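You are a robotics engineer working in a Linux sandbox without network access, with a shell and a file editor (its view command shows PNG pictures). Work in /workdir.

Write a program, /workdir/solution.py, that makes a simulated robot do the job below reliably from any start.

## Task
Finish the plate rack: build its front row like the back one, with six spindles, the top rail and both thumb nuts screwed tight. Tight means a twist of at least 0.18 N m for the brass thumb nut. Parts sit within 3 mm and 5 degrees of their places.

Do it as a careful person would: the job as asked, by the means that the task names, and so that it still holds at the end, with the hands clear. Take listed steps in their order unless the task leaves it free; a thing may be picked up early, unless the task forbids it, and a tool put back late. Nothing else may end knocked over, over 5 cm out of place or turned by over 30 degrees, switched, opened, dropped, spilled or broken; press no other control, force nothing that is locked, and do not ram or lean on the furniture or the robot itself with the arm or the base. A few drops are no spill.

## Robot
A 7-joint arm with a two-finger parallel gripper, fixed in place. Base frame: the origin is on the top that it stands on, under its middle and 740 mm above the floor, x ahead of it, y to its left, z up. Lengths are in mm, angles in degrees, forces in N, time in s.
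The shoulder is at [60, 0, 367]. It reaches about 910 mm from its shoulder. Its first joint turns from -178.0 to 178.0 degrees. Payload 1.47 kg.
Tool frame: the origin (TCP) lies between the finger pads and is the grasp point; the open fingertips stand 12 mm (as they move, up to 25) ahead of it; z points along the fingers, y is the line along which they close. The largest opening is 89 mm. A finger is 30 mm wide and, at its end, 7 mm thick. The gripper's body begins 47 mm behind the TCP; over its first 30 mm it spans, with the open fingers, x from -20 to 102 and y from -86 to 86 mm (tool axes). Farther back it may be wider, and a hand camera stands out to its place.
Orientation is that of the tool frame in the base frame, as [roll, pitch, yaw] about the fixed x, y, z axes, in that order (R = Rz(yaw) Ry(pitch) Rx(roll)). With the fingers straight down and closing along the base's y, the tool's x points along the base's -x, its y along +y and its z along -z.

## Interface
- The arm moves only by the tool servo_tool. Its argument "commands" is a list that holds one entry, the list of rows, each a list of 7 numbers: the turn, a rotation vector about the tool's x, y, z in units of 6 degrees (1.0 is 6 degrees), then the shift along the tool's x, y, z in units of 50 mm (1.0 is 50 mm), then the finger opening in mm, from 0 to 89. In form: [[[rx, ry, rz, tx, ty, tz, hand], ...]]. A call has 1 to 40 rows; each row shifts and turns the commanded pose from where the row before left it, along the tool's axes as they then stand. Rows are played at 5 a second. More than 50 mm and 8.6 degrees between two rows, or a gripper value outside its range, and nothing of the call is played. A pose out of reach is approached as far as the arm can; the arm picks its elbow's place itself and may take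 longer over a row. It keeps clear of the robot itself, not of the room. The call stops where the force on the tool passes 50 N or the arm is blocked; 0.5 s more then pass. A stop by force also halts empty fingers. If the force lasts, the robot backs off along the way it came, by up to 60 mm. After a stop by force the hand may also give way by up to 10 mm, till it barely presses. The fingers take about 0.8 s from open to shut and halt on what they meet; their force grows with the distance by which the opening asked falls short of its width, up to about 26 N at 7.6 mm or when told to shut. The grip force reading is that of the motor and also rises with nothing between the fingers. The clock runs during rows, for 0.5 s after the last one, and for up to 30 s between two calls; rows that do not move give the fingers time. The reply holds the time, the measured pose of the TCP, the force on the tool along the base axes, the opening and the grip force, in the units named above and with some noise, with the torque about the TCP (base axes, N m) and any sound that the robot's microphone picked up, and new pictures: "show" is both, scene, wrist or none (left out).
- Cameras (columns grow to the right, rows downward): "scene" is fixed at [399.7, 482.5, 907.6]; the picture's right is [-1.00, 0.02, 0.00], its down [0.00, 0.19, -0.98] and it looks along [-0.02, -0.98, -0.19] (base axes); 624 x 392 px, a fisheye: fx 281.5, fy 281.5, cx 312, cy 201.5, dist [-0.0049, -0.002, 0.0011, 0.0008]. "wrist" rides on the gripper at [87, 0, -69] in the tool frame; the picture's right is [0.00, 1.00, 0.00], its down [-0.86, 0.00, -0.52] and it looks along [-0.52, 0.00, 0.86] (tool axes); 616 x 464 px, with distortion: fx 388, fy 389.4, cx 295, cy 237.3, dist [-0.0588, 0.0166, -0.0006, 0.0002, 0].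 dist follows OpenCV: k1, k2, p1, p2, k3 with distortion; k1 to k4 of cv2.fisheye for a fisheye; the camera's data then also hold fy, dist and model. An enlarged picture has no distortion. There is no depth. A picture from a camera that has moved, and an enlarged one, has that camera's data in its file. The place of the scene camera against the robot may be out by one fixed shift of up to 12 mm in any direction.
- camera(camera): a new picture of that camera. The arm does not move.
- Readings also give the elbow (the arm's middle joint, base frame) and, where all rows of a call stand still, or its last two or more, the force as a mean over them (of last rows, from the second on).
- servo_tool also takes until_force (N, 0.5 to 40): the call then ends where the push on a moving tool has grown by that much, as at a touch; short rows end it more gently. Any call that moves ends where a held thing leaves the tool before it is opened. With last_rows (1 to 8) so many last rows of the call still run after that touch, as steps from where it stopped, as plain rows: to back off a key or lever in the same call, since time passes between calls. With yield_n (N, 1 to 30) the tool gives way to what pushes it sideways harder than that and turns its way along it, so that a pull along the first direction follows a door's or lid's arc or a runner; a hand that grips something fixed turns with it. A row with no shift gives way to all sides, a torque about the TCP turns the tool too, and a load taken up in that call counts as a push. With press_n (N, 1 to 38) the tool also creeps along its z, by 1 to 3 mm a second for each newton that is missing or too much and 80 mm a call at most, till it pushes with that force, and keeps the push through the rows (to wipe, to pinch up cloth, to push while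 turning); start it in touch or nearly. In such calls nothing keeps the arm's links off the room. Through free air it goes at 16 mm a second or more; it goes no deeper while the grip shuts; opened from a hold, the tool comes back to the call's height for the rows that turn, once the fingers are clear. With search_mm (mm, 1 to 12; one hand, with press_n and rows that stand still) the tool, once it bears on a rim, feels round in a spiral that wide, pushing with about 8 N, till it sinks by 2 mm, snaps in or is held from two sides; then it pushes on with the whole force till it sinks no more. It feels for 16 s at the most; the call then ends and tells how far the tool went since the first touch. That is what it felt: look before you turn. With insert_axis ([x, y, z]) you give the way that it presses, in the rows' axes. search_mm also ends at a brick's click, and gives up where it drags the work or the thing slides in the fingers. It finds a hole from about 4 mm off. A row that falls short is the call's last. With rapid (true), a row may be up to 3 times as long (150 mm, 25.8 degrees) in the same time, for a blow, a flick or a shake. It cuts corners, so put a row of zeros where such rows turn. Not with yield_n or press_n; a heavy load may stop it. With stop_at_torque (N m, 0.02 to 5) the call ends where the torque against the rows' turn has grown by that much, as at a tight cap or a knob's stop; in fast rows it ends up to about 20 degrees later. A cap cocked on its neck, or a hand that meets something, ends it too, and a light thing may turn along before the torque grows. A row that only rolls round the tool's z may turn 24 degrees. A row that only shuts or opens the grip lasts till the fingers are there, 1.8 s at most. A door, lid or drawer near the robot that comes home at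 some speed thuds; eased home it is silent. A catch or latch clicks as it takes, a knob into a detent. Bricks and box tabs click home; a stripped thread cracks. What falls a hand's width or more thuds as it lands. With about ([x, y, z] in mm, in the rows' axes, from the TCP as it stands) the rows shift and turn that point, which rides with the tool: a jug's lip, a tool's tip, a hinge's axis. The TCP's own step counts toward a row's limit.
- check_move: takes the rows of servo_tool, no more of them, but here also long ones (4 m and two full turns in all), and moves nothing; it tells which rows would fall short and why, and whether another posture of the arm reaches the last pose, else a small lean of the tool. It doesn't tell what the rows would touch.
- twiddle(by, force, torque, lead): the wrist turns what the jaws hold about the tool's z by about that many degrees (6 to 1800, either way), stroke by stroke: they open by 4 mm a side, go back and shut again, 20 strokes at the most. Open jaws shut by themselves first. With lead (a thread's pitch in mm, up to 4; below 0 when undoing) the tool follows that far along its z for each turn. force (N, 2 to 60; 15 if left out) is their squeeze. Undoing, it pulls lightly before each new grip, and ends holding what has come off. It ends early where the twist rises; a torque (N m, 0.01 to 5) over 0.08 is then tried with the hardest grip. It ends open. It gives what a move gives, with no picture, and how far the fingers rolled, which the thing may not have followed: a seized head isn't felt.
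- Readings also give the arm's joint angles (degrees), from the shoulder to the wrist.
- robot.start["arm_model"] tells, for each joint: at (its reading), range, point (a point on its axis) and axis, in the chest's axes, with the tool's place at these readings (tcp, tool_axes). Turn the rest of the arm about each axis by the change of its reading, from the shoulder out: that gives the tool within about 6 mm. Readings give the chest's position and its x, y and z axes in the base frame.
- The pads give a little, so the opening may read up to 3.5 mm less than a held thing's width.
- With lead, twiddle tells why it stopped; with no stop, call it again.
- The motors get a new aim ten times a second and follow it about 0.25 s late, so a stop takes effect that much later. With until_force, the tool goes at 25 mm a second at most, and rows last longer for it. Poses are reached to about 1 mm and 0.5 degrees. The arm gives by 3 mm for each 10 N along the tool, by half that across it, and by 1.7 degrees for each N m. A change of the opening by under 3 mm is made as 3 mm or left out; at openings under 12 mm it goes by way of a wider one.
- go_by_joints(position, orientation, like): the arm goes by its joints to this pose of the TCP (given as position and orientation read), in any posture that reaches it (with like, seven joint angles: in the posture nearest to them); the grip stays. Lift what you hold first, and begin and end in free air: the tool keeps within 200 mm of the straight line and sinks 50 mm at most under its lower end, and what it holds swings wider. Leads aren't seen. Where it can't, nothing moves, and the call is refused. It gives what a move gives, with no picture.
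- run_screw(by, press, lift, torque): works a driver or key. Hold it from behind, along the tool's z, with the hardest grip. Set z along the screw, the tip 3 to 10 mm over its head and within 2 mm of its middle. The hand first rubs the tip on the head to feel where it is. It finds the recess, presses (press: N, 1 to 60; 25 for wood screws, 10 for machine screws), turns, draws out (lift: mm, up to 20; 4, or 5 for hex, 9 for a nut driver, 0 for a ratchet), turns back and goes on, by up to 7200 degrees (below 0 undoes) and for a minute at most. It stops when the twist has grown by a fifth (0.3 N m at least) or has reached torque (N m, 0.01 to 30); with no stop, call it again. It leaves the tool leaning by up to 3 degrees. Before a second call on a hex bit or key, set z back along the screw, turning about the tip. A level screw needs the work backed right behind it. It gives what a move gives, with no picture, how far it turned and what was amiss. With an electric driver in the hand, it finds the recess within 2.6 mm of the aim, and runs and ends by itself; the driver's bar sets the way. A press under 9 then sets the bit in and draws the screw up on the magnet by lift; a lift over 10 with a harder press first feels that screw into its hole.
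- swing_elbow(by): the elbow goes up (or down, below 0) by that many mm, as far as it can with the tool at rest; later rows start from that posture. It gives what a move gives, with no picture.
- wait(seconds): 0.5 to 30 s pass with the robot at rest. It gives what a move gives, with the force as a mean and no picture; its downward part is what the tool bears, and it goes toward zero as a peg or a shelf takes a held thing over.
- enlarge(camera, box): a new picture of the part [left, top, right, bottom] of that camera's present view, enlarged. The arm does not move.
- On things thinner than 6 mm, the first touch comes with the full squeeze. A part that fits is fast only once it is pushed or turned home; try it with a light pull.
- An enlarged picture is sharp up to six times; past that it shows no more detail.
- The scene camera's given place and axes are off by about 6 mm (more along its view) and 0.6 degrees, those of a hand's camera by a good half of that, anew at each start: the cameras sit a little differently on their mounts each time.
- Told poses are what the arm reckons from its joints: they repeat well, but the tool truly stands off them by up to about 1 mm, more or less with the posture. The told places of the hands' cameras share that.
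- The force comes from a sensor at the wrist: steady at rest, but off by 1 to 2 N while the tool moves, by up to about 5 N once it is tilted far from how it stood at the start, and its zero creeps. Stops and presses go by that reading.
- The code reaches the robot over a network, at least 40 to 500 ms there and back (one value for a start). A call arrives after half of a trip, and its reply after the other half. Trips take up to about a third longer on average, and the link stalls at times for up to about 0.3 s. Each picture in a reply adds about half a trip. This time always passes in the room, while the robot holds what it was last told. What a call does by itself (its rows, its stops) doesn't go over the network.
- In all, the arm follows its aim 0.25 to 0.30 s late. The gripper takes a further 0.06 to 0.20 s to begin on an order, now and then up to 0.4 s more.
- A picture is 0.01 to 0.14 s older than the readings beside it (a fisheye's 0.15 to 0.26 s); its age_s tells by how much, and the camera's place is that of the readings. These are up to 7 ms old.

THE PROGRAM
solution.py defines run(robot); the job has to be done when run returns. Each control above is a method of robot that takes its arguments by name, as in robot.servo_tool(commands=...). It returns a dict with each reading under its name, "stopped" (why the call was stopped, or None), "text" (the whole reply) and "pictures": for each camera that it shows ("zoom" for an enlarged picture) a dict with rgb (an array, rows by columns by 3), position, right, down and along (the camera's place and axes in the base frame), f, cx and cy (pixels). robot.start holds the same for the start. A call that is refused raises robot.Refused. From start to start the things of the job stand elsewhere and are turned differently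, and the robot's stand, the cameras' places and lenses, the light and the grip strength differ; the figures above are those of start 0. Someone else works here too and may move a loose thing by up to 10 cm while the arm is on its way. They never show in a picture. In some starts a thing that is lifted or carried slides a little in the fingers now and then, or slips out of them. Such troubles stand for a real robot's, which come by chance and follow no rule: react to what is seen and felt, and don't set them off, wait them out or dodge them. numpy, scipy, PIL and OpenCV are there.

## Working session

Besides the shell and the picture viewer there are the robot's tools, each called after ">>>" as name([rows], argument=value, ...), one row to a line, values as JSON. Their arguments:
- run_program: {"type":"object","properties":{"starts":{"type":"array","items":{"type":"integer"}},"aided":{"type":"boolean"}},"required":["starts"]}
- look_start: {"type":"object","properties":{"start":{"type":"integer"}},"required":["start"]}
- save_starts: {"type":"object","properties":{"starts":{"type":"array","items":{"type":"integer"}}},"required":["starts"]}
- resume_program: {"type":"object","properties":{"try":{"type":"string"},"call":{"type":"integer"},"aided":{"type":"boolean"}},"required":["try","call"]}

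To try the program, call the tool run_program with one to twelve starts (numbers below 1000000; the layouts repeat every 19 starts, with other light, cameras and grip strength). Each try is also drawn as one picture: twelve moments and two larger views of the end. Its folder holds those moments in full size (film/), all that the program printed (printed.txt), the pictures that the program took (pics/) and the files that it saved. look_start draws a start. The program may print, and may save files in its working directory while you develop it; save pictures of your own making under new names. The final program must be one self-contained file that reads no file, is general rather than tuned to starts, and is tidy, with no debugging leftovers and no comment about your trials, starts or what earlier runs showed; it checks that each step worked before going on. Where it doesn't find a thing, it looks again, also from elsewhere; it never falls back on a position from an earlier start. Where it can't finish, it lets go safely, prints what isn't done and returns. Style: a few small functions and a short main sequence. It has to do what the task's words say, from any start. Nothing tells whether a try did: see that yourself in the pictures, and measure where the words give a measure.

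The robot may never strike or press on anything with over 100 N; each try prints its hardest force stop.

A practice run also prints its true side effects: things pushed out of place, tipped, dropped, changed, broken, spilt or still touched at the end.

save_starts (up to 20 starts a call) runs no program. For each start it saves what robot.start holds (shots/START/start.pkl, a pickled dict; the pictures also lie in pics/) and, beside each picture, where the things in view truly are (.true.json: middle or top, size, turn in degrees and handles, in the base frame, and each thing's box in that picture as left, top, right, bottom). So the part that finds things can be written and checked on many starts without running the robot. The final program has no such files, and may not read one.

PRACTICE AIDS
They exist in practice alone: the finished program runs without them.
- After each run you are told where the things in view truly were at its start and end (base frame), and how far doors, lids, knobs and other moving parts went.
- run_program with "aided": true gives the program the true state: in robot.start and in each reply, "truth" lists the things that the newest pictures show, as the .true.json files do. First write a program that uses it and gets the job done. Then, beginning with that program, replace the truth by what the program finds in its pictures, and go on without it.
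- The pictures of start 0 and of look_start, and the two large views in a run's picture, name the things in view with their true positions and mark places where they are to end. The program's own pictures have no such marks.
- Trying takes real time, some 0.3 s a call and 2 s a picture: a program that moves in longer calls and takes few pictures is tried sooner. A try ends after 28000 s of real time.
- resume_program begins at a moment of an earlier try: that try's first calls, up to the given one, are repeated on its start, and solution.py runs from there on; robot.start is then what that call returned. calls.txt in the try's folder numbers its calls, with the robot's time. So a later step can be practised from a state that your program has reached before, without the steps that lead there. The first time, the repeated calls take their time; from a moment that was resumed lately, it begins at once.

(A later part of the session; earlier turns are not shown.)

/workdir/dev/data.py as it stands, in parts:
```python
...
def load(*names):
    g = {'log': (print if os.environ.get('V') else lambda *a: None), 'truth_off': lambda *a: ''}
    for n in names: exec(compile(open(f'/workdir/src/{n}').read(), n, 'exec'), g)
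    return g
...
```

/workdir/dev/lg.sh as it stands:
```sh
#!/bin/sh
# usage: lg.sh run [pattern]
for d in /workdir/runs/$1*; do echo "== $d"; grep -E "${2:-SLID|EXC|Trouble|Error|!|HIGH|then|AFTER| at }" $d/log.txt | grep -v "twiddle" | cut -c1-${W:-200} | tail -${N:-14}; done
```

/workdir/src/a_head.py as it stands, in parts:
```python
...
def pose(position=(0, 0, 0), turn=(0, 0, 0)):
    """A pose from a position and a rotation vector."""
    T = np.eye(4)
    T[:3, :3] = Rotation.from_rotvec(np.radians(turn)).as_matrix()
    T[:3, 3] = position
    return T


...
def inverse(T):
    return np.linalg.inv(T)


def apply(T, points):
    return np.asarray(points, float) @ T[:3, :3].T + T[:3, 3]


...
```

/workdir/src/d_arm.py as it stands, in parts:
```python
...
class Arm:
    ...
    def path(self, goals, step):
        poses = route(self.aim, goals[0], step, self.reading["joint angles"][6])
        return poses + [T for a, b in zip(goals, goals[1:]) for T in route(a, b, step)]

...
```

```bash
cd /workdir && cat dev/dbg.py dev/resume.py dev/build.sh dev/data.py dev/show.py dev/calls.py
```

```text
# ================================================================ development wrapper
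import pickle, traceback
np.set_printoptions(precision=1, suppress=True, linewidth=200)
LOG, CALLS, STATE = [], [], {'truth': [], 'n': 0, 't': 0}
NAMES = {'spindle': 'maple spindle', 'top rail': 'walnut top rail', 'thumb nut': 'brass thumb nut'}


def log(*a):
    LOG.append(f"[{STATE['n']} {STATE['t']:.0f}s] " + ' '.join(str(x) for x in a))


def truth_off(kind, T):
    c = apply(T, (0, 0, kind.size[2] / 2))
    ts = [t for t in STATE['truth'] if t['name'] == NAMES[kind.name]]
    if not ts: return ''
    t = min(ts, key=lambda t: np.linalg.norm(t['centre'] - c))
    return f"true-seen {t['centre'] - c} tilt {t['tilt']}"


def snapshot():
    def plain(v):
        if isinstance(v, type): return '@' + v.__name__
        if isinstance(v, (list, tuple)): return type(v)(plain(x) for x in v)
        if isinstance(v, dict): return {plain(a): plain(b) for a, b in v.items()}
        return v
    return plain(vars(STATE['kit'])) if 'kit' in STATE else None


def restore(robot, blob):
    import base64
    def live(v):
        if isinstance(v, str) and v[:1] == '@': return globals()[v[1:]]
        if isinstance(v, (list, tuple)): return type(v)(live(x) for x in v)
        if isinstance(v, dict): return {live(a): live(b) for a, b in v.items()}
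        return v
    state, correction = pickle.loads(base64.b64decode(blob))
    arm = Arm(robot); arm.correction = correction
    arm.opening = 0 if arm.reading['finger_force'] > 8 else arm.reading['opening']
    kit = Kit(state['rack']); vars(kit).update(live(state))
    return arm, kit


class Spy:
    def __init__(s, robot):
        s.robot, s.start, s.Refused = robot, robot.start, robot.Refused
        if 'wrist' not in s.start.get('pictures', {}):
            s.start = dict(robot.wait(seconds=0.5), pictures=robot.camera(camera='wrist')['pictures'])
        s.note('start', {}, s.start)

    def note(s, name, k, r):
        if r.get('truth'):
            STATE['truth'] = r['truth']
        STATE['t'] = r.get('time_s', STATE['t'])
        import sys
        f, who = sys._getframe(2), []
        while f and f.f_code.co_name != 'run':
            who.append(f.f_code.co_name); f = f.f_back
        CALLS.append(dict(n=STATE['n'], name=name, who=who, args={a: b for a, b in k.items() if a != 'commands'},
                          r={a: b for a, b in r.items() if a != 'pictures'}, kit=snapshot(),
                          pics={c: {a: b for a, b in p.items() if a != 'rgb'} for c, p in r.get('pictures', {}).items()}))
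        odd = {a: str(b)[:150] for a, b in r.items() if a == 'heard' or ('out of reach' in a and name != 'swing_elbow') or 'fall short' in a or 'rolled' in a or 'went since' in a}
        if odd or (r.get('stopped') and ('until_force' not in k or 'left' in r['stopped'])) or name == 'twiddle':
            log('  !', name, who[:3], (r.get('stopped') or '')[:90], odd, r.get('position'), r.get('opening'), r.get('joint angles') if 'reach' in str(odd) else '')

    def __getattr__(s, name):
        def call(**k):
            r = getattr(s.robot, name)(**k)
            STATE['n'] += 1
            s.note(name, k, r)
            return r
        return call


_run, _Arm, _Kit = run, Arm, Kit


class Arm(_Arm):
    def __init__(s, robot):
        super().__init__(robot); STATE['arm'] = s


class Kit(_Kit):
    def __init__(s, rack):
        super().__init__(rack); STATE['kit'] = s


def odd_things():
    R = inverse(STATE['kit'].rack)
    return [(t['name'].split()[-1], apply(R, t['centre']).round().tolist(), round(wrapped(t['yaw'] + heading(R[:3, 0]))), t['tilt']) for t in STATE['truth'] if t['name'] in NAMES.values()
            and (t['tilt'] > 2 or 'spindle' not in t['name'] or min(abs(abs(apply(R, t['centre'])[0]) - 240), abs(apply(R, t['centre'])[1] + 60)) > 8)]


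def drop_survey(arm, centre): return survey(arm, centre)


def run(robot):
    spy = Spy(robot)
    try:
        _run(spy)
    except Exception as e:
        log('EXC', traceback.format_exc()[-500:])
        print(LOG[-1].strip().split('\n')[-1][:150])
        if 'fingers are empty' in str(e):
            arm, kit = STATE['arm'], STATE['kit']
            log('at', apply(inverse(kit.rack), arm.tool[:3, 3]), odd_things())
            here = arm.tool[:3, 3]
            arm.opening = 89
            for _ in range(2):
                arm.reading = spy.wait(seconds=1); arm.look(); log('then', odd_things())
            rise(arm, kit)
            drop_survey(arm, np.append(here[:2], kit.rack[2, 3] + 50)); log('AFTER', odd_things())
    open('log.txt', 'w').write('\n'.join(LOG) + '\n')
    pickle.dump(dict(calls=CALLS, correction=STATE['arm'].correction, mount=STATE['arm'].mount, extra=STATE.get('extra')), open('calls.pkl', 'wb'))
    print('end', STATE['n'], STATE['t'])
"""usage: resume.py run call 'statements' -> builds a solution.py that goes on from that call"""
import sys,pickle,base64,subprocess,glob
run=glob.glob('/workdir/runs/'+sys.argv[1])[0]; D=pickle.load(open(run+'/calls.pkl','rb')); n=int(sys.argv[2])
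c=[c for c in D['calls'] if c['n']==n][0]
blob=base64.b64encode(pickle.dumps((c.get('kit') or D['kit'],D['correction']))).decode()
body=''.join('    '+l+'\n' for l in sys.argv[3].split('\n'))
open('/workdir/dev/_resume.py','w').write(f'\n\ndef run(robot):\n    arm, kit = restore(robot, "{blob}")\n{body}')
subprocess.run(['/workdir/dev/build.sh',*sys.argv[4:],'dev/_resume.py']); print(run,c['who'],c['name'])
#!/bin/sh
cd /workdir; cat src/*.py "$@" dev/dbg.py > solution.py; python -m py_compile solution.py && wc -l solution.py
import pickle, glob, sys, os, time, numpy as np, cv2
np.set_printoptions(precision=2, suppress=True, linewidth=190)
def load(*names):
    g = {'log': (print if os.environ.get('V') else lambda *a: None), 'truth_off': lambda *a: ''}
    for n in names: exec(compile(open(f'/workdir/src/{n}').read(), n, 'exec'), g)
    return g
SRC = sorted(os.path.basename(f) for f in glob.glob('/workdir/src/*.py'))
G = load(*SRC); globals().update({k: v for k, v in G.items() if not k.startswith('__')})
class Shot: pass
def shots(run, who=None):
    D = pickle.load(open(f'{run}/calls.pkl', 'rb')); last = None; truth = []; out = []
    names = sorted((f for f in glob.glob(f'{run}/pics/*.png') if 'scene' not in f), key=lambda f: int(os.path.basename(f).split('_')[0]))
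    ns = [c['n'] for c in D['calls'] if c['name'] != 'start' and set(c['pics']) - {'scene'}]
    files = dict(zip(ns[::-1], names[::-1]))
    for c in D['calls']:
        if 'position' in c['r']: last = c['r']
        if c['r'].get('truth'): truth = c['r']['truth']
        for cam, p in c['pics'].items():
            if cam == 'scene' or c['name'] == 'start' or (who and not any(w in c['who'] for w in who)): continue
            s = Shot(); s.n, s.who, s.cam, s.r, s.truth, s.run = c['n'], c['who'], cam, last, truth, run
            s.file = files[c['n']]
            s.tool = pose(last['position']); s.tool[:3, :3] = Rotation.from_euler('xyz', last['orientation'], degrees=True).as_matrix()
            told = camera_pose(p); told[:3, 3] = (s.tool @ D['mount'])[:3, 3]
            s.load = lambda p=p, s=s, told=told: View(dict(p, rgb=cv2.imread(s.file)[..., ::-1]), told, D['correction'], s.r['opening'] if s.cam == 'wrist' else np.inf)
            out.append(s)
    return out
def true(s, name):
    return [t for t in s.truth if t['name'] == {'s': 'maple spindle', 'r': 'walnut top rail', 'n': 'brass thumb nut', 'k': 'plate rack'}[name]]
def foot(t): return upright((*t['centre'][:2], t['foot_top_z'][0]), t['yaw'])
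def draw(view, T, outline, im=None, k=1, col=(0, 255, 0)):
    if im is None: im = cv2.resize(np.clip(view.rgb, 0, 255).astype(np.uint8), None, fx=k, fy=k, interpolation=cv2.INTER_CUBIC)
    if T is not None:
        for p in (view.project(apply(T, outline[0])) + .5) * k - .5: cv2.circle(im, tuple(int(v * 16) for v in np.clip(p, -9999, 9999)), 16, col, -1, cv2.LINE_AA, 4)
    return im
def sheet(ims, cols, w=616, h=464, out='/workdir/pics/m.png'):
    M = np.zeros((h * ((len(ims) + cols - 1) // cols), w * cols, 3), np.uint8)
    for i, im in enumerate(ims):
        k = min(w / im.shape[1], h / im.shape[0]); im = cv2.resize(np.clip(im, 0, 255).astype(np.uint8), None, fx=k, fy=k, interpolation=cv2.INTER_AREA)[:h, :w]
        M[i // cols * h:i // cols * h + im.shape[0], i % cols * w:i % cols * w + im.shape[1]] = im
    cv2.imwrite(out, M[..., ::-1])
def label(im, t):
    im = np.ascontiguousarray(np.clip(im, 0, 255).astype(np.uint8)); cv2.putText(im, t, (4, int(im.shape[0] / 18)), 0, im.shape[0] / 600, (255, 0, 255), max(1, im.shape[0] // 250)); return im
import sys; sys.path.insert(0,'dev')
from data import *
ims=[]
for a in sys.argv[1:]:
    run,ns=a.split(':'); S={s.n:s for s in shots(glob.glob('runs/'+run)[0])}
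    ims+=[label(S[k].load().rgb,f"{run} {k}") for n in ns.split(",") for k in [min(S,key=lambda k:abs(k-int(n)))]]
sheet(ims,4,w=460,h=345)
import pickle,sys
D=pickle.load(open(sys.argv[1]+'/calls.pkl','rb'))
for c in D['calls']:
    if int(sys.argv[2])<=c['n']<=int(sys.argv[3]):
        r=c['r']; print(c['n'],c['name'],c['who'][:3],r.get('time_s'),r.get('position'),r.get('orientation'),r.get('ft_force'),r.get('opening'),(r.get('stopped') or '')[:50],r.get('heard',''),[(t['centre'],t['tilt']) for t in r.get('truth',[]) if t['tilt']])
```

```bash
cd /workdir && N=10 dev/lg.sh 024; tail -40 runs/024_start35/log.txt | cut -c1-200
```

```text
== /workdir/runs/024_start31
== /workdir/runs/024_start32
== /workdir/runs/024_start33
[175 288s] SLID [ 0. -0.  0.] 0.66 [-5.2 -0.   1.1] true-seen [ 1.7 -0.8  4.8] tilt 2
[217 363s] SLID [ 0.   0.  -6.4] 0.69 [-1.4 -0.4 -6.3] true-seen [ 1.1 -1.2  6.2] tilt 0
[222 371s]   ! servo_tool ['play', 'move', 'carry_spindle'] stopped in row 5: the held thing left the tool; the commanded pose is now the measured one {} [269.8, -318.8, 209.5] 0.0 
[222 371s] EXC (arm, kit, Spindle, *carry_spindle(arm, kit, held, kit.rack @ place))
    raise Trouble("the fingers are empty")
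<run_path>.Trouble: the fingers are empty
[222 371s] at [197.   -1.5 195.6] [('spindle', [197.0, 13.0, 78.0], 8, 27), ('rail', [-2.0, -155.0, 19.0], 0, 0), ('nut', [-259.0, -158.0, 8.0], 103, 0), ('nut', [239.0, -151.0, 8.0], 0, 0)]
[224 373s] then [('spindle', [212.0, 70.0, 6.0], -180, 90), ('rail', [-2.0, -155.0, 19.0], 0, 0), ('nut', [-259.0, -158.0, 8.0], 103, 0), ('nut', [239.0, -151.0, 8.0], 0, 0)]
[226 376s] then [('spindle', [212.0, 70.0, 6.0], -180, 90), ('rail', [-2.0, -155.0, 19.0], 0, 0), ('nut', [-259.0, -158.0, 8.0], 103, 0), ('nut', [239.0, -151.0, 8.0], 0, 0)]
[236 391s] AFTER [('spindle', [212.0, 70.0, 6.0], -180, 90), ('rail', [-2.0, -155.0, 19.0], 0, 0), ('nut', [-259.0, -158.0, 8.0], 103, 0), ('nut', [239.0, -151.0, 8.0], 0, 0)]
== /workdir/runs/024_start35
[359 487s] SLID [0. 0. 0.] 0.53 [-12.2  -0.3   0.7] true-seen [ 6.5  1.2 25.6] tilt 1
[367 499s] SLID [  0.    0.  -28.8] 0.31 [-25.1  -0.6 -26.4] true-seen [12.7  1.  53.2] tilt 1
[370 499s] SLID [0. 0. 0.] 0.31 [-25.1  -0.6   2.4] true-seen [12.9  1.  53.1] tilt 1
[381 513s] SLID [0. 0. 0.] 0.52 [-12.3  -0.3   0.7] true-seen [ 6.9  1.5 25.8] tilt 1
[390 524s] SLID [0. 0. 0.] 0.55 [-12.3  -0.3   0.7] true-seen [ 6.5  1.1 25.2] tilt 1
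[400 536s] SLID [  0.    0.  -15.6] 0.43 [-19.1  -0.7 -13.9] true-seen [10.1  1.5 39.9] tilt 1
[409 547s] SLID [0. 0. 0.] 0.56 [-12.1  -0.4   0.8] true-seen [ 6.2  1.4 25.8] tilt 1
[414 558s] EXC  run
    raise Trouble(f"the {kind.name} does not go into its place")
<run_path>.Trouble: the spindle does not go into its place
== /workdir/runs/024_start36
== /workdir/runs/024_start38
== /workdir/runs/024_start39
[218 314s] SLID [0. 0. 0.] 0.45 [-45.    0.9   6.4] true-seen [16.9 17.2 -4. ] tilt 0
== /workdir/runs/024_start40
[229 300s]   ! check_move ['can_reach', 'choose_grasp', 'take']  {'would fall short': "row 21 (row 21: the arm would meet the robot's body; short by 30.0 mm and 0.0 degrees; no clear posture reaches t
[230 300s]   ! check_move ['can_reach', 'choose_grasp', 'take']  {'would fall short': "row 21 (row 21: the arm would meet the robot's body; short by 17.0 mm and 0.0 degrees; no clear posture reaches t
[371 499s] held spindle 0.26 [  0.1   0.3 -28.3] [ 0.2 -0.1 -0. ] true-seen [28.8 43.4 -6. ] tilt 0
[372 499s] socket 0.9 [-0.2  0.2  0. ]
[376 510s] lowered spindle False -5.4 [-0.1, -0.5, -0.5]
[379 513s] tip [0.]
[381 513s] SLID [0. 0. 0.] 0.52 [-12.3  -0.3   0.7] true-seen [ 6.9  1.5 25.8] tilt 1
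[382 513s] tip [0.]
[382 513s] held spindle 0.43 [-0.1 -0.2 -0.6] [-0.1 -0.2  0. ] true-seen [ 1.8  1.3 26.8] tilt 1
[383 513s] socket 0.93 [ 0.  -0.2 -0. ]
[385 521s] lowered spindle False -4.5 [0.2, -0.3, -0.5]
[388 524s] tip [0.]
[390 524s] SLID [0. 0. 0.] 0.55 [-12.3  -0.3   0.7] true-seen [ 6.5  1.1 25.2] tilt 1
[391 524s] tip [0.]
[391 524s] held spindle 0.43 [-0.  -0.2 -0.7] [-0.1 -0.   0. ] true-seen [ 1.   0.9 26.4] tilt 1
[392 524s] socket 0.93 [ 0.1  0.1 -0. ]
[395 534s] lowered spindle False -5.6 [0.1, -0.4, -0.7]
[398 536s] tip [0.]
[400 536s] SLID [  0.    0.  -15.6] 0.43 [-19.1  -0.7 -13.9] true-seen [10.1  1.5 39.9] tilt 1
[401 536s] tip [0.]
[401 536s] held spindle 0.39 [  0.2   0.1 -16. ] [ 0.1 -0.1  0. ] true-seen [ 0.8  1.  41.5] tilt 1
[402 536s] socket 0.93 [-0.3 -0.5  0. ]
[404 544s] lowered spindle False -4.6 [0.2, -0.4, -1.0]
[407 547s] tip [0.]
[409 547s] SLID [0. 0. 0.] 0.56 [-12.1  -0.4   0.8] true-seen [ 6.2  1.4 25.8] tilt 1
[410 547s] tip [0.]
[410 547s] held spindle 0.43 [-0.1 -0.2 -0.8] [-0.1 -0.1  0. ] true-seen [ 1.   1.3 27.2] tilt 1
[411 547s] socket 0.93 [0.3 0.4 0. ]
[413 555s] lowered spindle False -4.2 [0.1, -0.6, -0.9]
[414 558s] EXC  run
    _run(spy)
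    ~~~~^^^^^
  File "solution.py", line 1152, in run
    fit_spindle(arm, kit, x)
    ~~~~~~~~~~~^^^^^^^^^^^^^
  File "solution.py", line 1098, in fit_spindle
    seat(arm, kit, Spindle, *carry_spindle(arm, kit, held, kit.rack @ place))
    ~~~~^^^^^^^^^^^^^^^^^^^^^^^^^^^^^^^^^^^^^^^^^^^^^^^^^^^^^^^^^^^^^^^^^^^^^
  File "solution.py", line 1067, in seat
    raise Trouble(f"the {kind.name} does not go into its place")
<run_path>.Trouble: the spindle does not go into its place
```

```bash
cd /workdir && grep -nE "^\[(2[0-9][0-9]|3[0-2][0-9]) " runs/024_start35/log.txt | cut -c1-170 | head -60; echo; grep -E "lowered|SLID|held" runs/024_start38/log.txt | cut -c1-150 | tail -40
```

```text
61:[205 295s] lowered spindle True -0.3 [0.6, 0.0, 0.5]
62:[207 298s] option spindle 0.01 r 330.0 lean 0.0 roll -0.0 x 2.0 span 258.0 [ 0. 32. -3.]
63:[211 303s] hover spindle 0.59 [-0.8  0.1  0.1]
64:[224 319s] SLID [ 0.   0.  -6.4] 0.44 [-14.4   0.2  -5.9] true-seen [7.5 1.1 6.9] tilt 0
65:[233 328s] tip [0.8]
66:[233 328s] held spindle 0.74 [-2.3 -0.6 -0.6] [-0.1  0.7  0. ] true-seen [1.8 1.4 7. ] tilt 0
67:[234 328s] socket 0.93 [-0.3 -0.1  0. ]
68:[240 341s] lowered spindle False -6.7 [0.1, -0.2, -0.3]
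69:[243 343s] tip [0.8]
70:[243 343s] held spindle 0.73 [-1.9  0.2 -0.3] [0.  0.7 0. ] true-seen [1.4 0.4 8.4] tilt 1
71:[244 343s] socket 0.93 [ 0.3 -0.  -0. ]
72:[246 348s] lowered spindle True 10.3 [-0.1, -0.4, 0.6]
73:[247 351s] lowered spindle True 9.4 [0.0, -0.5, -0.2]
74:[250 352s] SLID [0. 0. 4.] 0.63 [-1.8 -0.2  4.5] true-seen [0.7 0.5 3.7] tilt 1
75:[251 352s] tip [0.8]
76:[251 352s] held spindle 0.75 [-1.9 -0.3  4.4] [-0.1  1.2  0. ] true-seen [0.8 0.5 3.7] tilt 1
77:[252 352s] socket 0.94 [ 0.  -0.1  0. ]
78:[255 362s] lowered spindle True -3.4 [0.3, -0.5, 0.0]
79:[257 365s] option spindle 0.07 r 269.0 lean -12.0 roll 0.0 x 2.0 span 253.0 [ 1. 46.  3.]
80:[261 369s] hover spindle 0.59 [-0.1  0.2  0. ]
81:[276 388s] SLID [  0.    0.  -22.8] 0.36 [-56.2  -0.2 -13.4] true-seen [28.2  0.6 18.5] tilt 0
82:[285 397s] tip [0.]
83:[287 397s] SLID [0. 0. 0.] 0.57 [-9.7 -0.2  1.2] true-seen [ 3.8  0.6 22. ] tilt 0
84:[288 397s] tip [0.]
85:[288 397s] held spindle 0.48 [-0.4 -0.1 -0.8] [-0.  -0.5  0. ] true-seen [ 0.7  0.6 23.8] tilt 0
86:[289 397s] socket 0.9 [-0.4  0.   0. ]
87:[292 407s] lowered spindle False -4.9 [0.1, -0.4, -0.5]
88:[295 410s] tip [0.]
89:[297 410s] SLID [0. 0. 0.] 0.57 [-9.8 -0.2  0.6] true-seen [ 5.3  1.7 24.1] tilt 1
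90:[298 410s] tip [0.]
91:[298 410s] held spindle 0.48 [-0.1 -0.1 -0.6] [ 0.  -0.1 -0. ] true-seen [ 1.   1.6 25.1] tilt 1
92:[299 410s] socket 0.93 [ 0.3 -0.4 -0. ]
93:[303 421s] lowered spindle False -5.2 [0.0, -0.4, -0.7]
94:[306 423s] tip [0.]
95:[308 423s] SLID [ 0. -0.  0.] 0.55 [-9.8 -0.1  0.7] true-seen [ 6.5  1.1 24.2] tilt 1
96:[309 423s] tip [0.]
97:[309 423s] held spindle 0.46 [-0.1 -0.  -0.3] [-0.  -0.1  0. ] true-seen [ 2.2  1.  25. ] tilt 1
98:[310 423s] socket 0.9 [-0.2  0.2  0. ]
99:[316 437s] lowered spindle False -4.7 [0.1, -0.6, -0.4]
100:[319 439s] tip [0.]
101:[321 439s] SLID [ 0. -0.  0.] 0.55 [-9.9 -0.3  0.6] true-seen [ 6.1  1.1 24.7] tilt 1
102:[322 439s] tip [0.]
103:[322 439s] held spindle 0.49 [ 0.2 -0.2 -0.7] [-0.1 -0.3  0. ] true-seen [ 1.9  0.9 25.8] tilt 1
104:[323 439s] socket 0.93 [ 0.1  0.3 -0. ]
105:[329 453s] lowered spindle False -4.9 [0.3, -0.4, -0.5]

[200 304s] held spindle 0.78 [ 0.4 -0.7 -0.9] [-0.1 -0.5 -0. ] true-seen [-0.   1.6  1.2] tilt 0
[205 316s] lowered spindle True -0.8 [-0.2, 0.4, 0.8]
[223 349s] held top rail 0.72 [-0.3 -0.3  0.3] [ 0.1  0.1 -0. ] true-seen [ 0.6 -0.7  0.2] tilt 0
[225 354s] lowered top rail True 28.1 [-1.4, 0.9, 0.4]
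[226 357s] lowered top rail True 27.2 [-2.0, 2.6, 0.4]
[228 359s] held top rail 0.73 [ 0. -0.  0.] [ 0.  -0.3  0.1] true-seen [-0.6 -0.4  1.4] tilt 0
[231 366s] lowered top rail True 28.2 [-1.6, 0.5, 0.1]
[232 368s] lowered top rail True 28.0 [-2.1, 1.2, 0.5]
[234 370s] held top rail 0.73 [ 0.1  0.1 -0.1] [0.  0.1 0. ] true-seen [-0.3 -0.5  1.2] tilt 0
[237 377s] lowered top rail True 28.1 [-1.3, 2.6, 0.6]
[238 380s] lowered top rail True 27.8 [-1.9, 2.7, 1.3]
[240 382s] held top rail 0.73 [-0. -0.  0.] [-0.  -0.5 -0. ] true-seen [-0.4 -0.8  1.1] tilt 1
[246 397s] lowered top rail True -0.5 [-0.9, 0.1, 0.9]
[262 426s] held thumb nut 0.87 [ 0.2 -0.6  1.2] [ 0.   0.2 -0. ] true-seen [-1.   0.2 -0.4] tilt 1
[265 431s] lowered thumb nut True 7.0 [-2.1, 0.5, 0.2]
[267 433s] held thumb nut 0.88 [0.3 0.  0.4] [-0.   0.5  0. ] true-seen [-1.5  1.3 -0.8] tilt 1
[271 439s] lowered thumb nut True 8.4 [-1.4, 0.7, 1.5]
[273 441s] held thumb nut 0.87 [-0.   0.1  0. ] [-0.   0.4  0. ] true-seen [-1.8  0.2 -1.4] tilt 2
[279 450s] lowered thumb nut True 8.3 [-1.5, 0.4, 1.6]
[281 452s] held thumb nut 0.85 [ 0.  -0.   0.1] [ 0.   0.4 -0. ] true-seen [-0.9  0.7 -1.7] tilt 1
[288 462s] lowered thumb nut True 7.5 [-2.3, 0.9, 0.7]
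[290 464s] held thumb nut 0.83 [-0.1  0.   0. ] [ 0.   0.3 -0. ] true-seen [-1.7  0.6 -1.3] tilt 1
[296 473s] lowered thumb nut True 8.6 [-1.5, 0.3, 1.3]
[298 475s] held thumb nut 0.82 [-0.1  0.1  0. ] [-0.   0.3 -0. ] true-seen [-1.2  1.  -1.3] tilt 1
[302 482s] lowered thumb nut True 8.5 [-1.6, 0.5, 1.2]
[304 483s] held thumb nut 0.83 [ 0. -0.  0.] [ 0.   0.3 -0. ] true-seen [-1.7  1.  -1.7] tilt 1
[311 494s] lowered thumb nut True 8.8 [-1.7, 0.6, 1.8]
[313 496s] held thumb nut 0.84 [-0.2 -0.1  0. ] [ 0.   0.3 -0. ] true-seen [-1.4  0.9 -1.2] tilt 1
[317 502s] lowered thumb nut True 8.7 [-1.7, -0.2, 1.3]
[319 504s] held thumb nut 0.81 [-0.   0.1 -0. ] [-0.   0.3  0. ] true-seen [-1.2  0.8 -1.3] tilt 0
[326 514s] lowered thumb nut True 6.3 [-2.2, 0.7, 0.0]
[328 516s] held thumb nut 0.81 [-0.1 -0.1  0.1] [ 0.   0.2 -0. ] true-seen [-0.8  1.1 -1.3] tilt 0
[335 526s] lowered thumb nut True 9.0 [-2.2, 0.3, 1.8]
[337 528s] held thumb nut 0.83 [ 0.   0.2 -0. ] [-0.   0.2 -0. ] true-seen [-1.1  1.2 -1.6] tilt 0
[340 533s] lowered thumb nut True 8.6 [-1.7, 0.3, 2.0]
[342 535s] held thumb nut 0.84 [-0.1  0.   0.1] [ 0.   0.3 -0. ] true-seen [-0.9  0.3 -1.4] tilt 0
[345 540s] lowered thumb nut True 1.6 [-1.5, -0.5, 0.8]
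[369 733s] held thumb nut 0.88 [ 0.7 -0.4  1.2] [ 0.   0.2 -0. ] true-seen [-0.6  0.7 -1.2] tilt 1
[376 744s] lowered thumb nut True 6.0 [-1.4, 0.2, 0.1]
[377 747s] lowered thumb nut True 1.1 [-2.2, 0.1, 0.7]
```

```bash
cd /workdir && rm -f pics/m.png && python dev/show.py '024*35:221,223,224,232,233,273,275,276,285,287' '024*33:214,216' && python dev/calls.py runs/024_start35 215 233 | cut -c1-220
```

```text
215 servo_tool ['play', 'grip', 'take'] 310.0 [373.9, -99.0, 167.2] [-180.0, 0.3, -14.7] [0.0, -0.1, -0.2] 12.0   [([583.0, 186.0, 104.0], 2)]
216 servo_tool ['play', 'move', 'carry_spindle'] 311.9 [374.1, -98.7, 203.9] [-180.0, 0.2, -14.7] [-0.1, -0.3, -0.3] 12.0   [([583.0, 186.0, 104.0], 2)]
217 enlarge ['zoom', 'watch_spindle', 'carry_spindle'] None None None None None   [([583.0, 186.0, 104.0], 2)]
218 servo_tool ['play', 'move', 'carry_spindle'] 314.2 [411.0, -72.3, 203.4] [-179.9, 0.3, 0.5] [0.0, -0.3, -0.2] 12.0   [([583.0, 186.0, 104.0], 2)]
219 enlarge ['zoom', 'watch_spindle', 'carry_spindle'] None None None None None   [([583.0, 186.0, 104.0], 2)]
220 servo_tool ['play', 'move', 'carry_spindle'] 316.5 [444.2, -48.0, 202.8] [-179.9, 0.3, 0.5] [0.1, -0.5, -0.3] 12.0   [([583.0, 186.0, 104.0], 2)]
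221 enlarge ['zoom', 'watch_spindle', 'carry_spindle'] None None None None None   [([583.0, 186.0, 104.0], 2)]
222 servo_tool ['play', 'move', 'carry_spindle'] 318.8 [476.1, -18.2, 202.8] [-179.9, 0.3, 0.5] [0.0, -0.3, -0.4] 12.0   [([583.0, 186.0, 104.0], 2)]
223 enlarge ['zoom', 'watch_spindle', 'carry_spindle'] None None None None None   [([583.0, 186.0, 104.0], 2)]
224 enlarge ['zoom', 'watch_spindle', 'carry_spindle'] None None None None None   [([583.0, 186.0, 104.0], 2)]
225 servo_tool ['play', 'move', 'carry_spindle'] 320.8 [476.4, -18.4, 209.4] [-179.9, 0.3, 0.5] [-0.2, -0.1, -0.5] 12.0   [([583.0, 186.0, 104.0], 2)]
226 enlarge ['zoom', 'watch_spindle', 'carry_spindle'] None None None None None   [([583.0, 186.0, 104.0], 2)]
227 servo_tool ['play', 'move', 'carry_spindle'] 323.3 [502.5, 18.9, 209.2] [-179.9, 0.3, 0.5] [0.1, -0.4, -0.6] 12.0   [([583.0, 186.0, 104.0], 2)]
228 enlarge ['zoom', 'watch_spindle', 'carry_spindle'] None None None None None   [([583.0, 186.0, 104.0], 2)]
229 servo_tool ['play', 'move', 'carry_spindle'] 325.5 [518.9, 52.3, 209.3] [-179.9, 0.3, 0.5] [0.0, -0.3, -0.4] 12.0   [([583.0, 186.0, 104.0], 2)]
230 enlarge ['zoom', 'watch_spindle', 'carry_spindle'] None None None None None   [([583.0, 186.0, 104.0], 2)]
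231 servo_tool ['play', 'move', 'carry_spindle'] 327.8 [489.4, 79.9, 209.5] [-179.9, 0.2, 0.5] [0.1, -0.4, -0.2] 12.0   [([583.0, 186.0, 104.0], 2)]
232 enlarge ['zoom', 'watch_spindle', 'measure_spindle'] None None None None None   [([583.0, 186.0, 104.0], 2)]
233 enlarge ['zoom', 'measure_spindle', 'measure_held'] None None None None None   [([583.0, 186.0, 104.0], 2)]
```

View /workdir/pics/m.png

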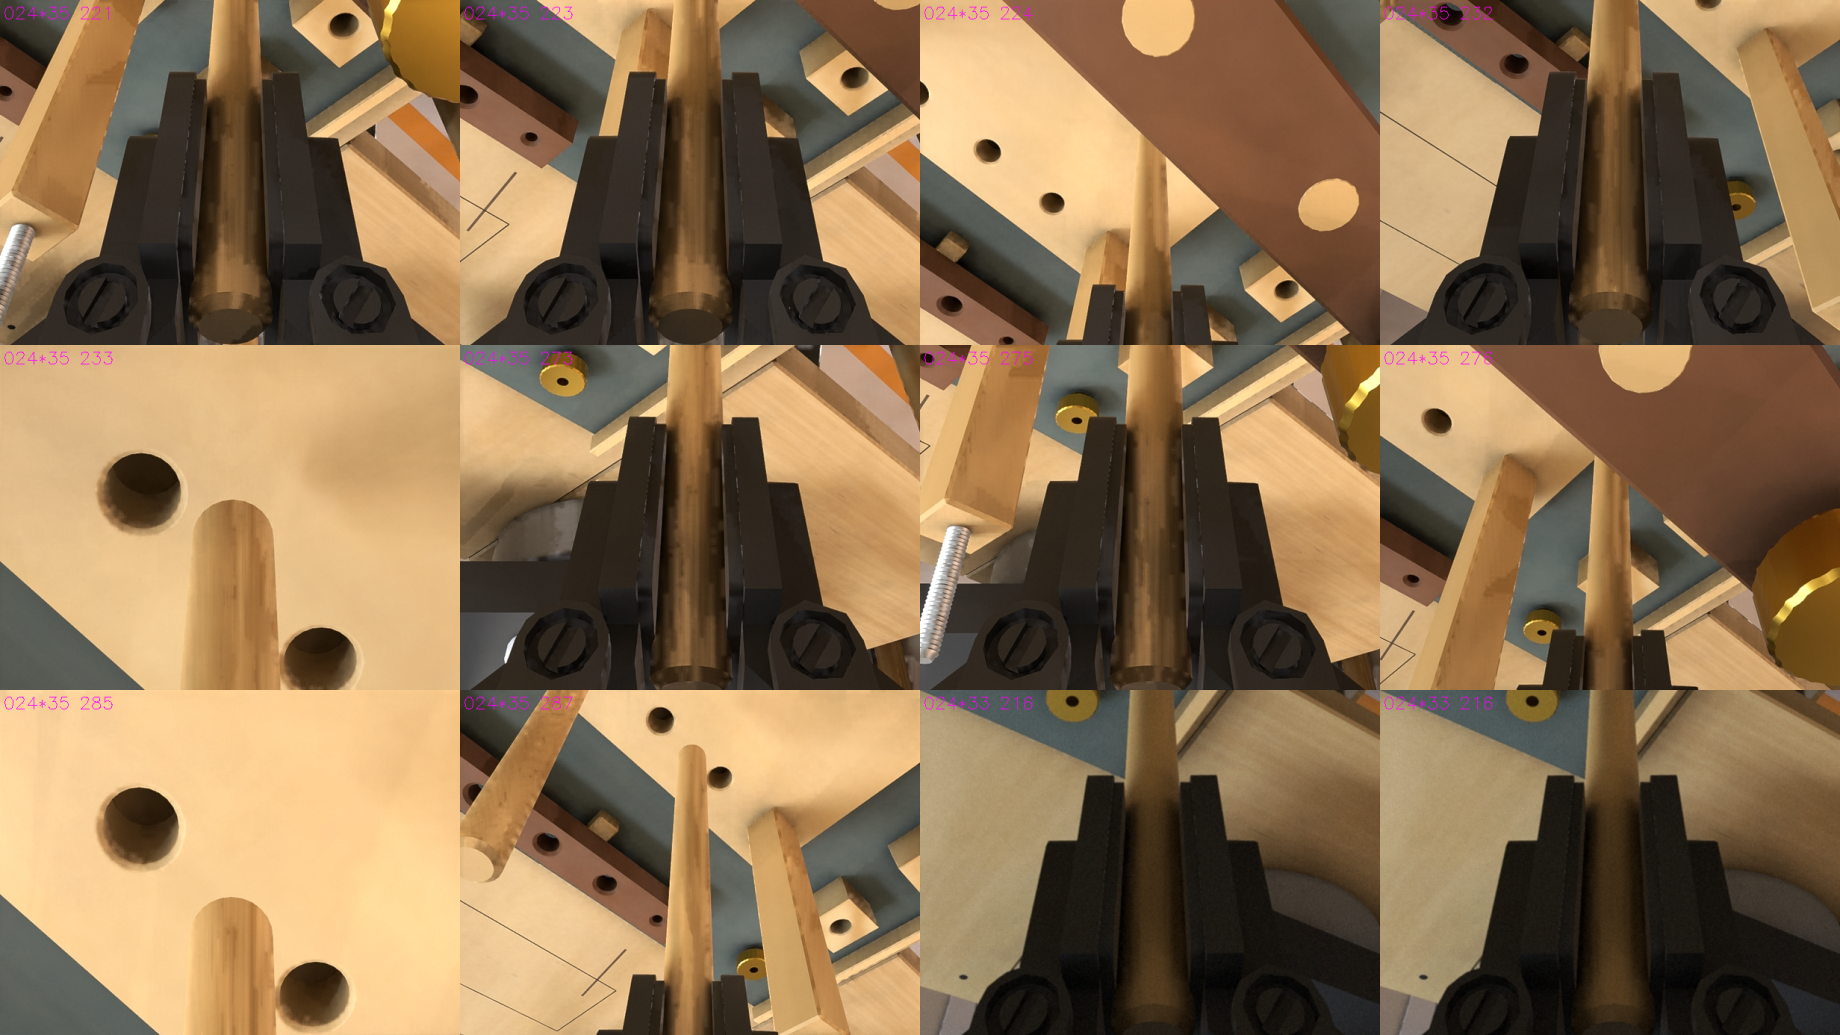

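```bash
cd /workdir && cat dev/t20.py dev/t21.py; ls runs | tr '\n' ' '
```

```text
import sys; sys.path.insert(0,'dev')
from data import *
def cases(pat='runs/022*'):
    for run in sorted(glob.glob(pat)):
        D=pickle.load(open(run+'/calls.pkl','rb')); ex=D['extra'] or {}; S={s.n:s for s in shots(run)}
        for n in ex:
            s=S[n]; T=s.tool@ex[n]; c=apply(T,UP*86); ts=true(s,'s')+true(S[n+1],'s')
            if not ts: continue
            t=min(ts,key=lambda t:np.linalg.norm(t['centre']-c))
            if np.linalg.norm(t['centre']-c)>60: continue
            yield s,S[n+1],pose(t['centre']-c)@T
if __name__=='__main__':
    C=list(cases()); print(len(C), C[0][0].load().rgb.shape, C[0][1].load().rgb.shape)
    ims=[]
    for a,b,T in C[::7][:12]:
        ims+=[label(np.hstack([cv2.resize(255*(v.rgb/255)**.7,None,fx=400/v.rgb.shape[0],fy=400/v.rgb.shape[0]) for v in (a.load(),b.load())]),f'{a.run[-2:]} {a.n}')]
    sheet(ims,4,w=490,h=400)
import sys; sys.path.insert(0,'dev')
from t20 import *
out=[];ims=[]; rng=np.random.default_rng(0)
for a,b,T in cases():
    va,vb=a.load(),b.load(); t0=time.time()
    H=inverse(a.tool)@T; top=apply(H,UP*172); slide=max(0,min(top[2]+19,40))
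    still=follow_top(va,T); false=distance(still,T)
    guess=swung(T@pose((rng.uniform(-3,3),0,slide)),[-np.degrees(np.arcsin(H[0,2]))*np.sign(-H[0,0])*0+rng.uniform(-10,10)])[0]
    P=follow_top(va,guess)
    row=(va.project(apply(P,UP*172))-va.project(apply(T,UP*172)))/va.scale(apply(T,UP*172))
    F,sh=follow_tip([va,vb],P)
    e=(apply(inverse(a.tool),apply(F,[(0,0,0),(0,0,172)]))-apply(inverse(a.tool),apply(T,[(0,0,0),(0,0,172)]))).ravel()
    out.append((false,row[1],time.time()-t0,sh,*e))
    if false>3 or abs(row[1])>2.5 or (abs(e).max()>4 and sh>0.55):
        print(a.run[-2:],a.n,round(false,1),row,round(sh,2),e)
        ims.append(label(np.vstack([draw(v,F,Spindle.outline(apply(inverse(F),v.eye)))[:,180:420] for v in (vb,va)]),f'{a.run[-2:]} {a.n}'))
out=np.array(out); print(np.percentile(out,[5,25,50,75,95],axis=0),(out[:,3]>0.6).mean())
if ims: sheet(ims[:16],8,w=200,h=770)
002_start1 003_start6 004_start6 005_start6 006_start6 007_start7 008_start5 009_start0 009_start13 009_start8 009_start9 010_start6 011_start6 012_start6 013_start8 014_start6 015_start0 015_start11 015_start13 015_start17 015_start18 015_start4 015_start8 015_start9 016_start0 016_start1 016_start18 016_start2 016_start3 016_start9 017_start12 017_start16 017_start5 017_start7 018_start19 018_start20 018_start21 018_start27 018_start34 018_start37 019_start27 020_start27 021_start22 021_start23 021_start24 021_start25 022_start26 022_start28 022_start29 022_start30 023_start30 024_start31 024_start32 024_start33 024_start35 024_start36 024_start38 024_start39 024_start40 
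```

```bash
cd /workdir && cat > dev/t30.py <<'E'
import sys; sys.path.insert(0,'dev')
from data import *
for run in sorted(glob.glob('runs/0[12]*')):
    if not os.path.exists(run+'/calls.pkl') or run<'runs/015': continue
    D=pickle.load(open(run+'/calls.pkl','rb')); last=None; prev=None
    for c in D['calls']:
        r=c['r']
        if 'position' in r: last=r
        if r.get('stopped') and 'left the tool' in r['stopped']: print(run[5:],c['n'],'LOST',c['who'][-2:])
        if not last or last['finger_force']<8 or last['opening']<5: prev=None; continue
        if not c['pics'] or not r.get('truth'): continue
        T=pose(last['position']); T[:3,:3]=Rotation.from_euler('xyz',last['orientation'],degrees=True).as_matrix()
        name='maple spindle' if last['opening']<15 else 'brass thumb nut' if last['opening']<26.3 else 'walnut top rail'
        ts=[(apply(inverse(T),t['centre']),t['tilt']) for t in r['truth'] if t['name']==name]
        ts=[t for t in ts if abs(t[0][1])<4 and np.linalg.norm(t[0])<130]
        if not ts: continue
        p,tilt=min(ts,key=lambda t:abs(t[0][1]))
        if prev is not None and np.linalg.norm(p-prev[0])>3.5: print(run[5:],c['n'],name.split()[-1],prev[0].round(),'->',p.round(),prev[1],tilt,c['who'][:3])
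        prev=(p,tilt)
E
python dev/t30.py
```

```text
015_start0 137 LOST ['move', 'fit_spindle']
015_start17 157 LOST ['move', 'fit_rail']
015_start18 94 LOST ['move', 'fit_spindle']
015_start9 50 LOST ['move', 'fit_spindle']
016_start0 87 LOST ['move', 'fit_spindle']
018_start20 93 spindle [26.  2. 98.] -> [29.  1. 88.] 19 18 ['look', 'measure_held', 'seat']
018_start20 102 spindle [29.  1. 88.] -> [40.  1. 81.] 18 21 ['look', 'measure_held', 'seat']
022_start28 256 LOST ['put_on_top', 'fit_nut']
024_start33 222 LOST ['carry_spindle', 'fit_spindle']
```

```bash
cd /workdir && cat > dev/t30.py <<'E'
import sys; sys.path.insert(0,'dev')
from data import *
N=0
for run in sorted(glob.glob('runs/0[12]*')):
    if not os.path.exists(run+'/calls.pkl') or run<'runs/015': continue
    D=pickle.load(open(run+'/calls.pkl','rb')); last=None; prev=None; n=0
    for c in D['calls']:
        r=c['r']
        if 'position' in r: last=r
        if not last or last['finger_force']<8 or last['opening']<5: prev=None; continue
        if not c['pics'] or not r.get('truth'): continue
        T=pose(last['position']); T[:3,:3]=Rotation.from_euler('xyz',last['orientation'],degrees=True).as_matrix()
        name='maple spindle' if last['opening']<15 else 'brass thumb nut' if last['opening']<26.3 else 'walnut top rail'
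        ts=[(apply(inverse(T),t['centre']),t['tilt']) for t in r['truth'] if t['name']==name]
        ts=[t for t in ts if abs(t[0][1])<6 and np.linalg.norm(t[0])<130]
        if not ts: continue
        p,tilt=min(ts,key=lambda t:abs(t[0][1]))
        if prev is None: n+=1
        if tilt>3 or (name[0]=='m' and abs(np.linalg.norm(p)-67)>6):
            if prev is None or np.linalg.norm(p-prev[0])>2: print(run[5:],c['n'],name.split()[-1],p.round(),tilt,c['who'][:3])
        prev=(p,tilt)
    print(run[5:],n,end='; ')
E
python dev/t30.py; grep -h -E "held" runs/01[5-9]*/log.txt runs/02[0-3]*/log.txt | awk '{print}' | grep -vE "tilt [0-2]$" | cut -c1-140 | head -30
```

```text
015_start0 34 spindle [ 0. -1. 78.] 0 ['look', 'fit_spindle']
015_start0 55 spindle [-0. -0. 78.] 0 ['look', 'fit_spindle']
015_start0 77 spindle [-0. -0. 78.] 0 ['look', 'fit_spindle']
015_start0 99 spindle [-16.   1.  76.] 0 ['look', 'fit_spindle']
015_start0 118 spindle [ 0. -0. 78.] 0 ['look', 'fit_spindle']
015_start0 5; 015_start11 40 spindle [-0.  1. 78.] 0 ['look', 'fit_spindle']
015_start11 61 spindle [-17.  -0.  76.] 0 ['look', 'fit_spindle']
015_start11 80 spindle [-16.   0.  77.] 0 ['look', 'fit_spindle']
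015_start11 101 spindle [ 1. -0. 78.] 0 ['look', 'fit_spindle']
015_start11 123 spindle [ 1.  0. 79.] 0 ['look', 'fit_spindle']
015_start11 144 spindle [ 1. -1. 78.] 1 ['look', 'fit_spindle']
015_start11 9; 015_start13 30 spindle [ 0.  1. 78.] 0 ['look', 'fit_spindle']
015_start13 50 spindle [-17.   0.  76.] 0 ['look', 'fit_spindle']
015_start13 72 spindle [-32.   1.  71.] 0 ['look', 'fit_spindle']
015_start13 95 spindle [ 0.  1. 79.] 0 ['look', 'fit_spindle']
015_start13 117 spindle [ 1.  0. 78.] 0 ['look', 'fit_spindle']
015_start13 136 spindle [ 0.  1. 78.] 0 ['look', 'fit_spindle']
015_start13 9; 015_start17 33 spindle [-17.   1.  76.] 0 ['look', 'fit_spindle']
015_start17 53 spindle [-31.   0.  71.] 0 ['look', 'fit_spindle']
015_start17 73 spindle [-31.   0.  71.] 0 ['look', 'fit_spindle']
015_start17 94 spindle [ 0.  0. 78.] 0 ['look', 'fit_spindle']
015_start17 114 spindle [-0.  0. 78.] 0 ['look', 'fit_spindle']
015_start17 135 spindle [ 0.  1. 78.] 0 ['look', 'fit_spindle']
015_start17 6; 015_start18 34 spindle [-0. -1. 78.] 0 ['look', 'fit_spindle']
015_start18 55 spindle [ 0. -1. 76.] 0 ['look', 'fit_spindle']
015_start18 75 spindle [ 1. -1. 78.] 0 ['look', 'fit_spindle']
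015_start18 3; 015_start4 28 spindle [-1.  0. 78.] 0 ['look', 'fit_spindle']
015_start4 47 spindle [-1.  0. 78.] 0 ['look', 'fit_spindle']
015_start4 69 spindle [ 0.  1. 78.] 0 ['look', 'fit_spindle']
015_start4 91 spindle [-32.   0.  71.] 0 ['look', 'fit_spindle']
015_start4 113 spindle [-15.   0.  76.] 0 ['look', 'fit_spindle']
015_start4 133 spindle [-1.  0. 79.] 0 ['look', 'fit_spindle']
015_start4 9; 015_start8 35 spindle [16.  0. 76.] 0 ['look', 'fit_spindle']
015_start8 58 spindle [ 1. -0. 78.] 0 ['look', 'fit_spindle']
015_start8 80 spindle [-0. -0. 78.] 0 ['look', 'fit_spindle']
015_start8 99 spindle [16. -1. 76.] 0 ['look', 'fit_spindle']
015_start8 119 spindle [17.  0. 76.] 0 ['look', 'fit_spindle']
015_start8 141 spindle [17. -0. 76.] 0 ['look', 'fit_spindle']
015_start8 6; 015_start9 33 spindle [ 1.  0. 79.] 0 ['look', 'fit_spindle']
015_start9 1; 016_start0 2; 016_start1 6; 016_start18 6; 016_start2 6; 016_start3 6; 016_start9 6; 017_start12 2; 017_start16 2; 017_start5 1; 017_start7 2; 018_start19 59 spindle [ 5.  0. 73.] 0 ['look', 'measure_held', 'seat']
018_start19 6; 018_start20 64 spindle [25.  4. 99.] 18 ['look', 'measure_held', 'seat']
018_start20 93 spindle [29.  1. 88.] 18 ['look', 'measure_held', 'seat']
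018_start20 102 spindle [40.  1. 81.] 21 ['look', 'measure_held', 'seat']
018_start20 2; 018_start21 0; 018_start27 73 spindle [-0.  0. 73.] 0 ['look', 'measure_held', 'seat']
018_start27 82 spindle [ 2. -0. 73.] 0 ['look', 'measure_held', 'seat']
018_start27 6; 018_start34 127 spindle [ 4.  0. 71.] 12 ['look', 'measure_held', 'seat']
018_start34 3; 018_start37 0; 020_start27 0; 021_start22 0; 021_start23 36 spindle [12.  0. 81.] 0 ['look', 'fit_spindle']
021_start23 94 spindle [10.  0. 82.] 0 ['look', 'fit_spindle']
021_start23 121 spindle [-26.   0.  75.] 0 ['look', 'fit_spindle']
021_start23 4; 021_start24 44 spindle [-31.  -1.  84.] 0 ['look', 'fit_spindle']
021_start24 3; 021_start25 0; 022_start26 72 spindle [17.  0. 92.] 0 ['fit_spindle']
022_start26 3; 022_start28 105 spindle [-25.   0.  70.] 0 ['fit_spindle']
022_start28 138 spindle [22. -1. 94.] 0 ['fit_spindle']
022_start28 169 spindle [20.  0. 93.] 0 ['fit_spindle']
022_start28 201 spindle [30.  0. 83.] 0 ['fit_spindle']
022_start28 7; 022_start29 115 spindle [-32.  -1.  67.] 0 ['fit_spindle']
022_start29 148 spindle [14. -0. 95.] 0 ['fit_spindle']
022_start29 175 spindle [21.  0. 75.] 0 ['fit_spindle']
022_start29 210 spindle [21. -1. 72.] 0 ['fit_spindle']
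022_start29 9; 022_start30 127 spindle [15.  0. 81.] 0 ['fit_spindle']
022_start30 157 spindle [32. -1. 74.] 0 ['fit_spindle']
022_start30 8; 023_start30 1; 024_start31 9; 024_start32 116 spindle [-26.  -0.  68.] 0 ['zoom', 'watch_spindle', 'carry_spindle']
024_start32 9; 024_start33 5; 024_start35 5; 024_start36 9; 024_start38 9; 024_start39 9; 024_start40 9; [36 54s] held spindle off [-0.1 -0.2  0.5] tilt 0  12.2
[57 84s] held spindle off [ 0.  -0.2  0.1] tilt 0  12.2
[79 114s] held spindle off [ 0.3  0.3 -0.1] tilt 0  12.2
[101 147s] held spindle off [-0.8  0.  -0.2] tilt 0  12.2
[120 174s] held spindle off [-0.3  0.2  0.1] tilt 0  12.2
[137 201s]   ! servo_tool ['play', 'move', 'fit_spindle'] stopped in row 8: the held thing left the tool; the commanded pose is now the meas
<run_path>.Trouble: the arm was stopped: stopped in row 8: the held thing left the tool; the commanded pose is now the measured one
[42 77s] held spindle off [-0.1 -0.6  0.4] tilt 0  11.6
[63 108s] held spindle off [0.5 0.3 0.6] tilt 0  11.6
[82 137s] held spindle off [ 0.2 -0.5  0.1] tilt 0  11.9
[103 170s] held spindle off [ 0.7 -0.4 -0.1] tilt 0  11.9
[125 203s] held spindle off [ 0.4 -0.6 -0.2] tilt 0  11.9
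[146 234s] held spindle off [ 0.5 -0.8 -0. ] tilt 1  11.9
[171 273s] held rail off [0.8 0.6 0.2] tilt 0  28.1
[194 312s] held thumb nut off [-0.1 -0.2 -0.1] tilt 0  26.1
[223 509s] held thumb nut off [ 0.3 -0.4  0.2] tilt 1  25.1
[229 520s]   ! servo_tool ['play', 'fit_nut'] stopped in row 1: it sank and bears again, or is held from two sides; the commanded pose is no
[32 51s] held spindle off [-0.2 -1.3 -0.1] tilt 0  11.9
[52 79s] held spindle off [-0.2 -1.3 -0.4] tilt 0  11.9
[74 110s] held spindle off [-0.3 -0.5  0.5] tilt 0  11.9
[97 143s] held spindle off [-0.5 -1.1 -0.3] tilt 0  11.9
[119 174s] held spindle off [1.2 0.7 0.6] tilt 0  11.9
[138 200s] held spindle off [-0.4 -1.1 -0.5] tilt 0  11.9
[160 233s] held rail off [ 0.8 -0.8 -0.4] tilt 1  28.1
[178 264s] held thumb nut off [ 0.7 -0.5  0.2] tilt 1  25.9
[181 271s]   ! servo_tool ['play', 'fit_nut'] stopped in row 1: it sank and bears again, or is held from two sides; the commanded pose is no
[203 453s] held thumb nut off [ 0.   0.6 -0.2] tilt 1  25.2
[35 69s] held spindle off [ 0.8 -0.6 -0. ] tilt 0  12.1
[55 106s] held spindle off [ 0.5 -0.   0.3] tilt 0  12.1
[75 142s] held spindle off [ 0.7 -0.   0.5] tilt 0  12.1
```

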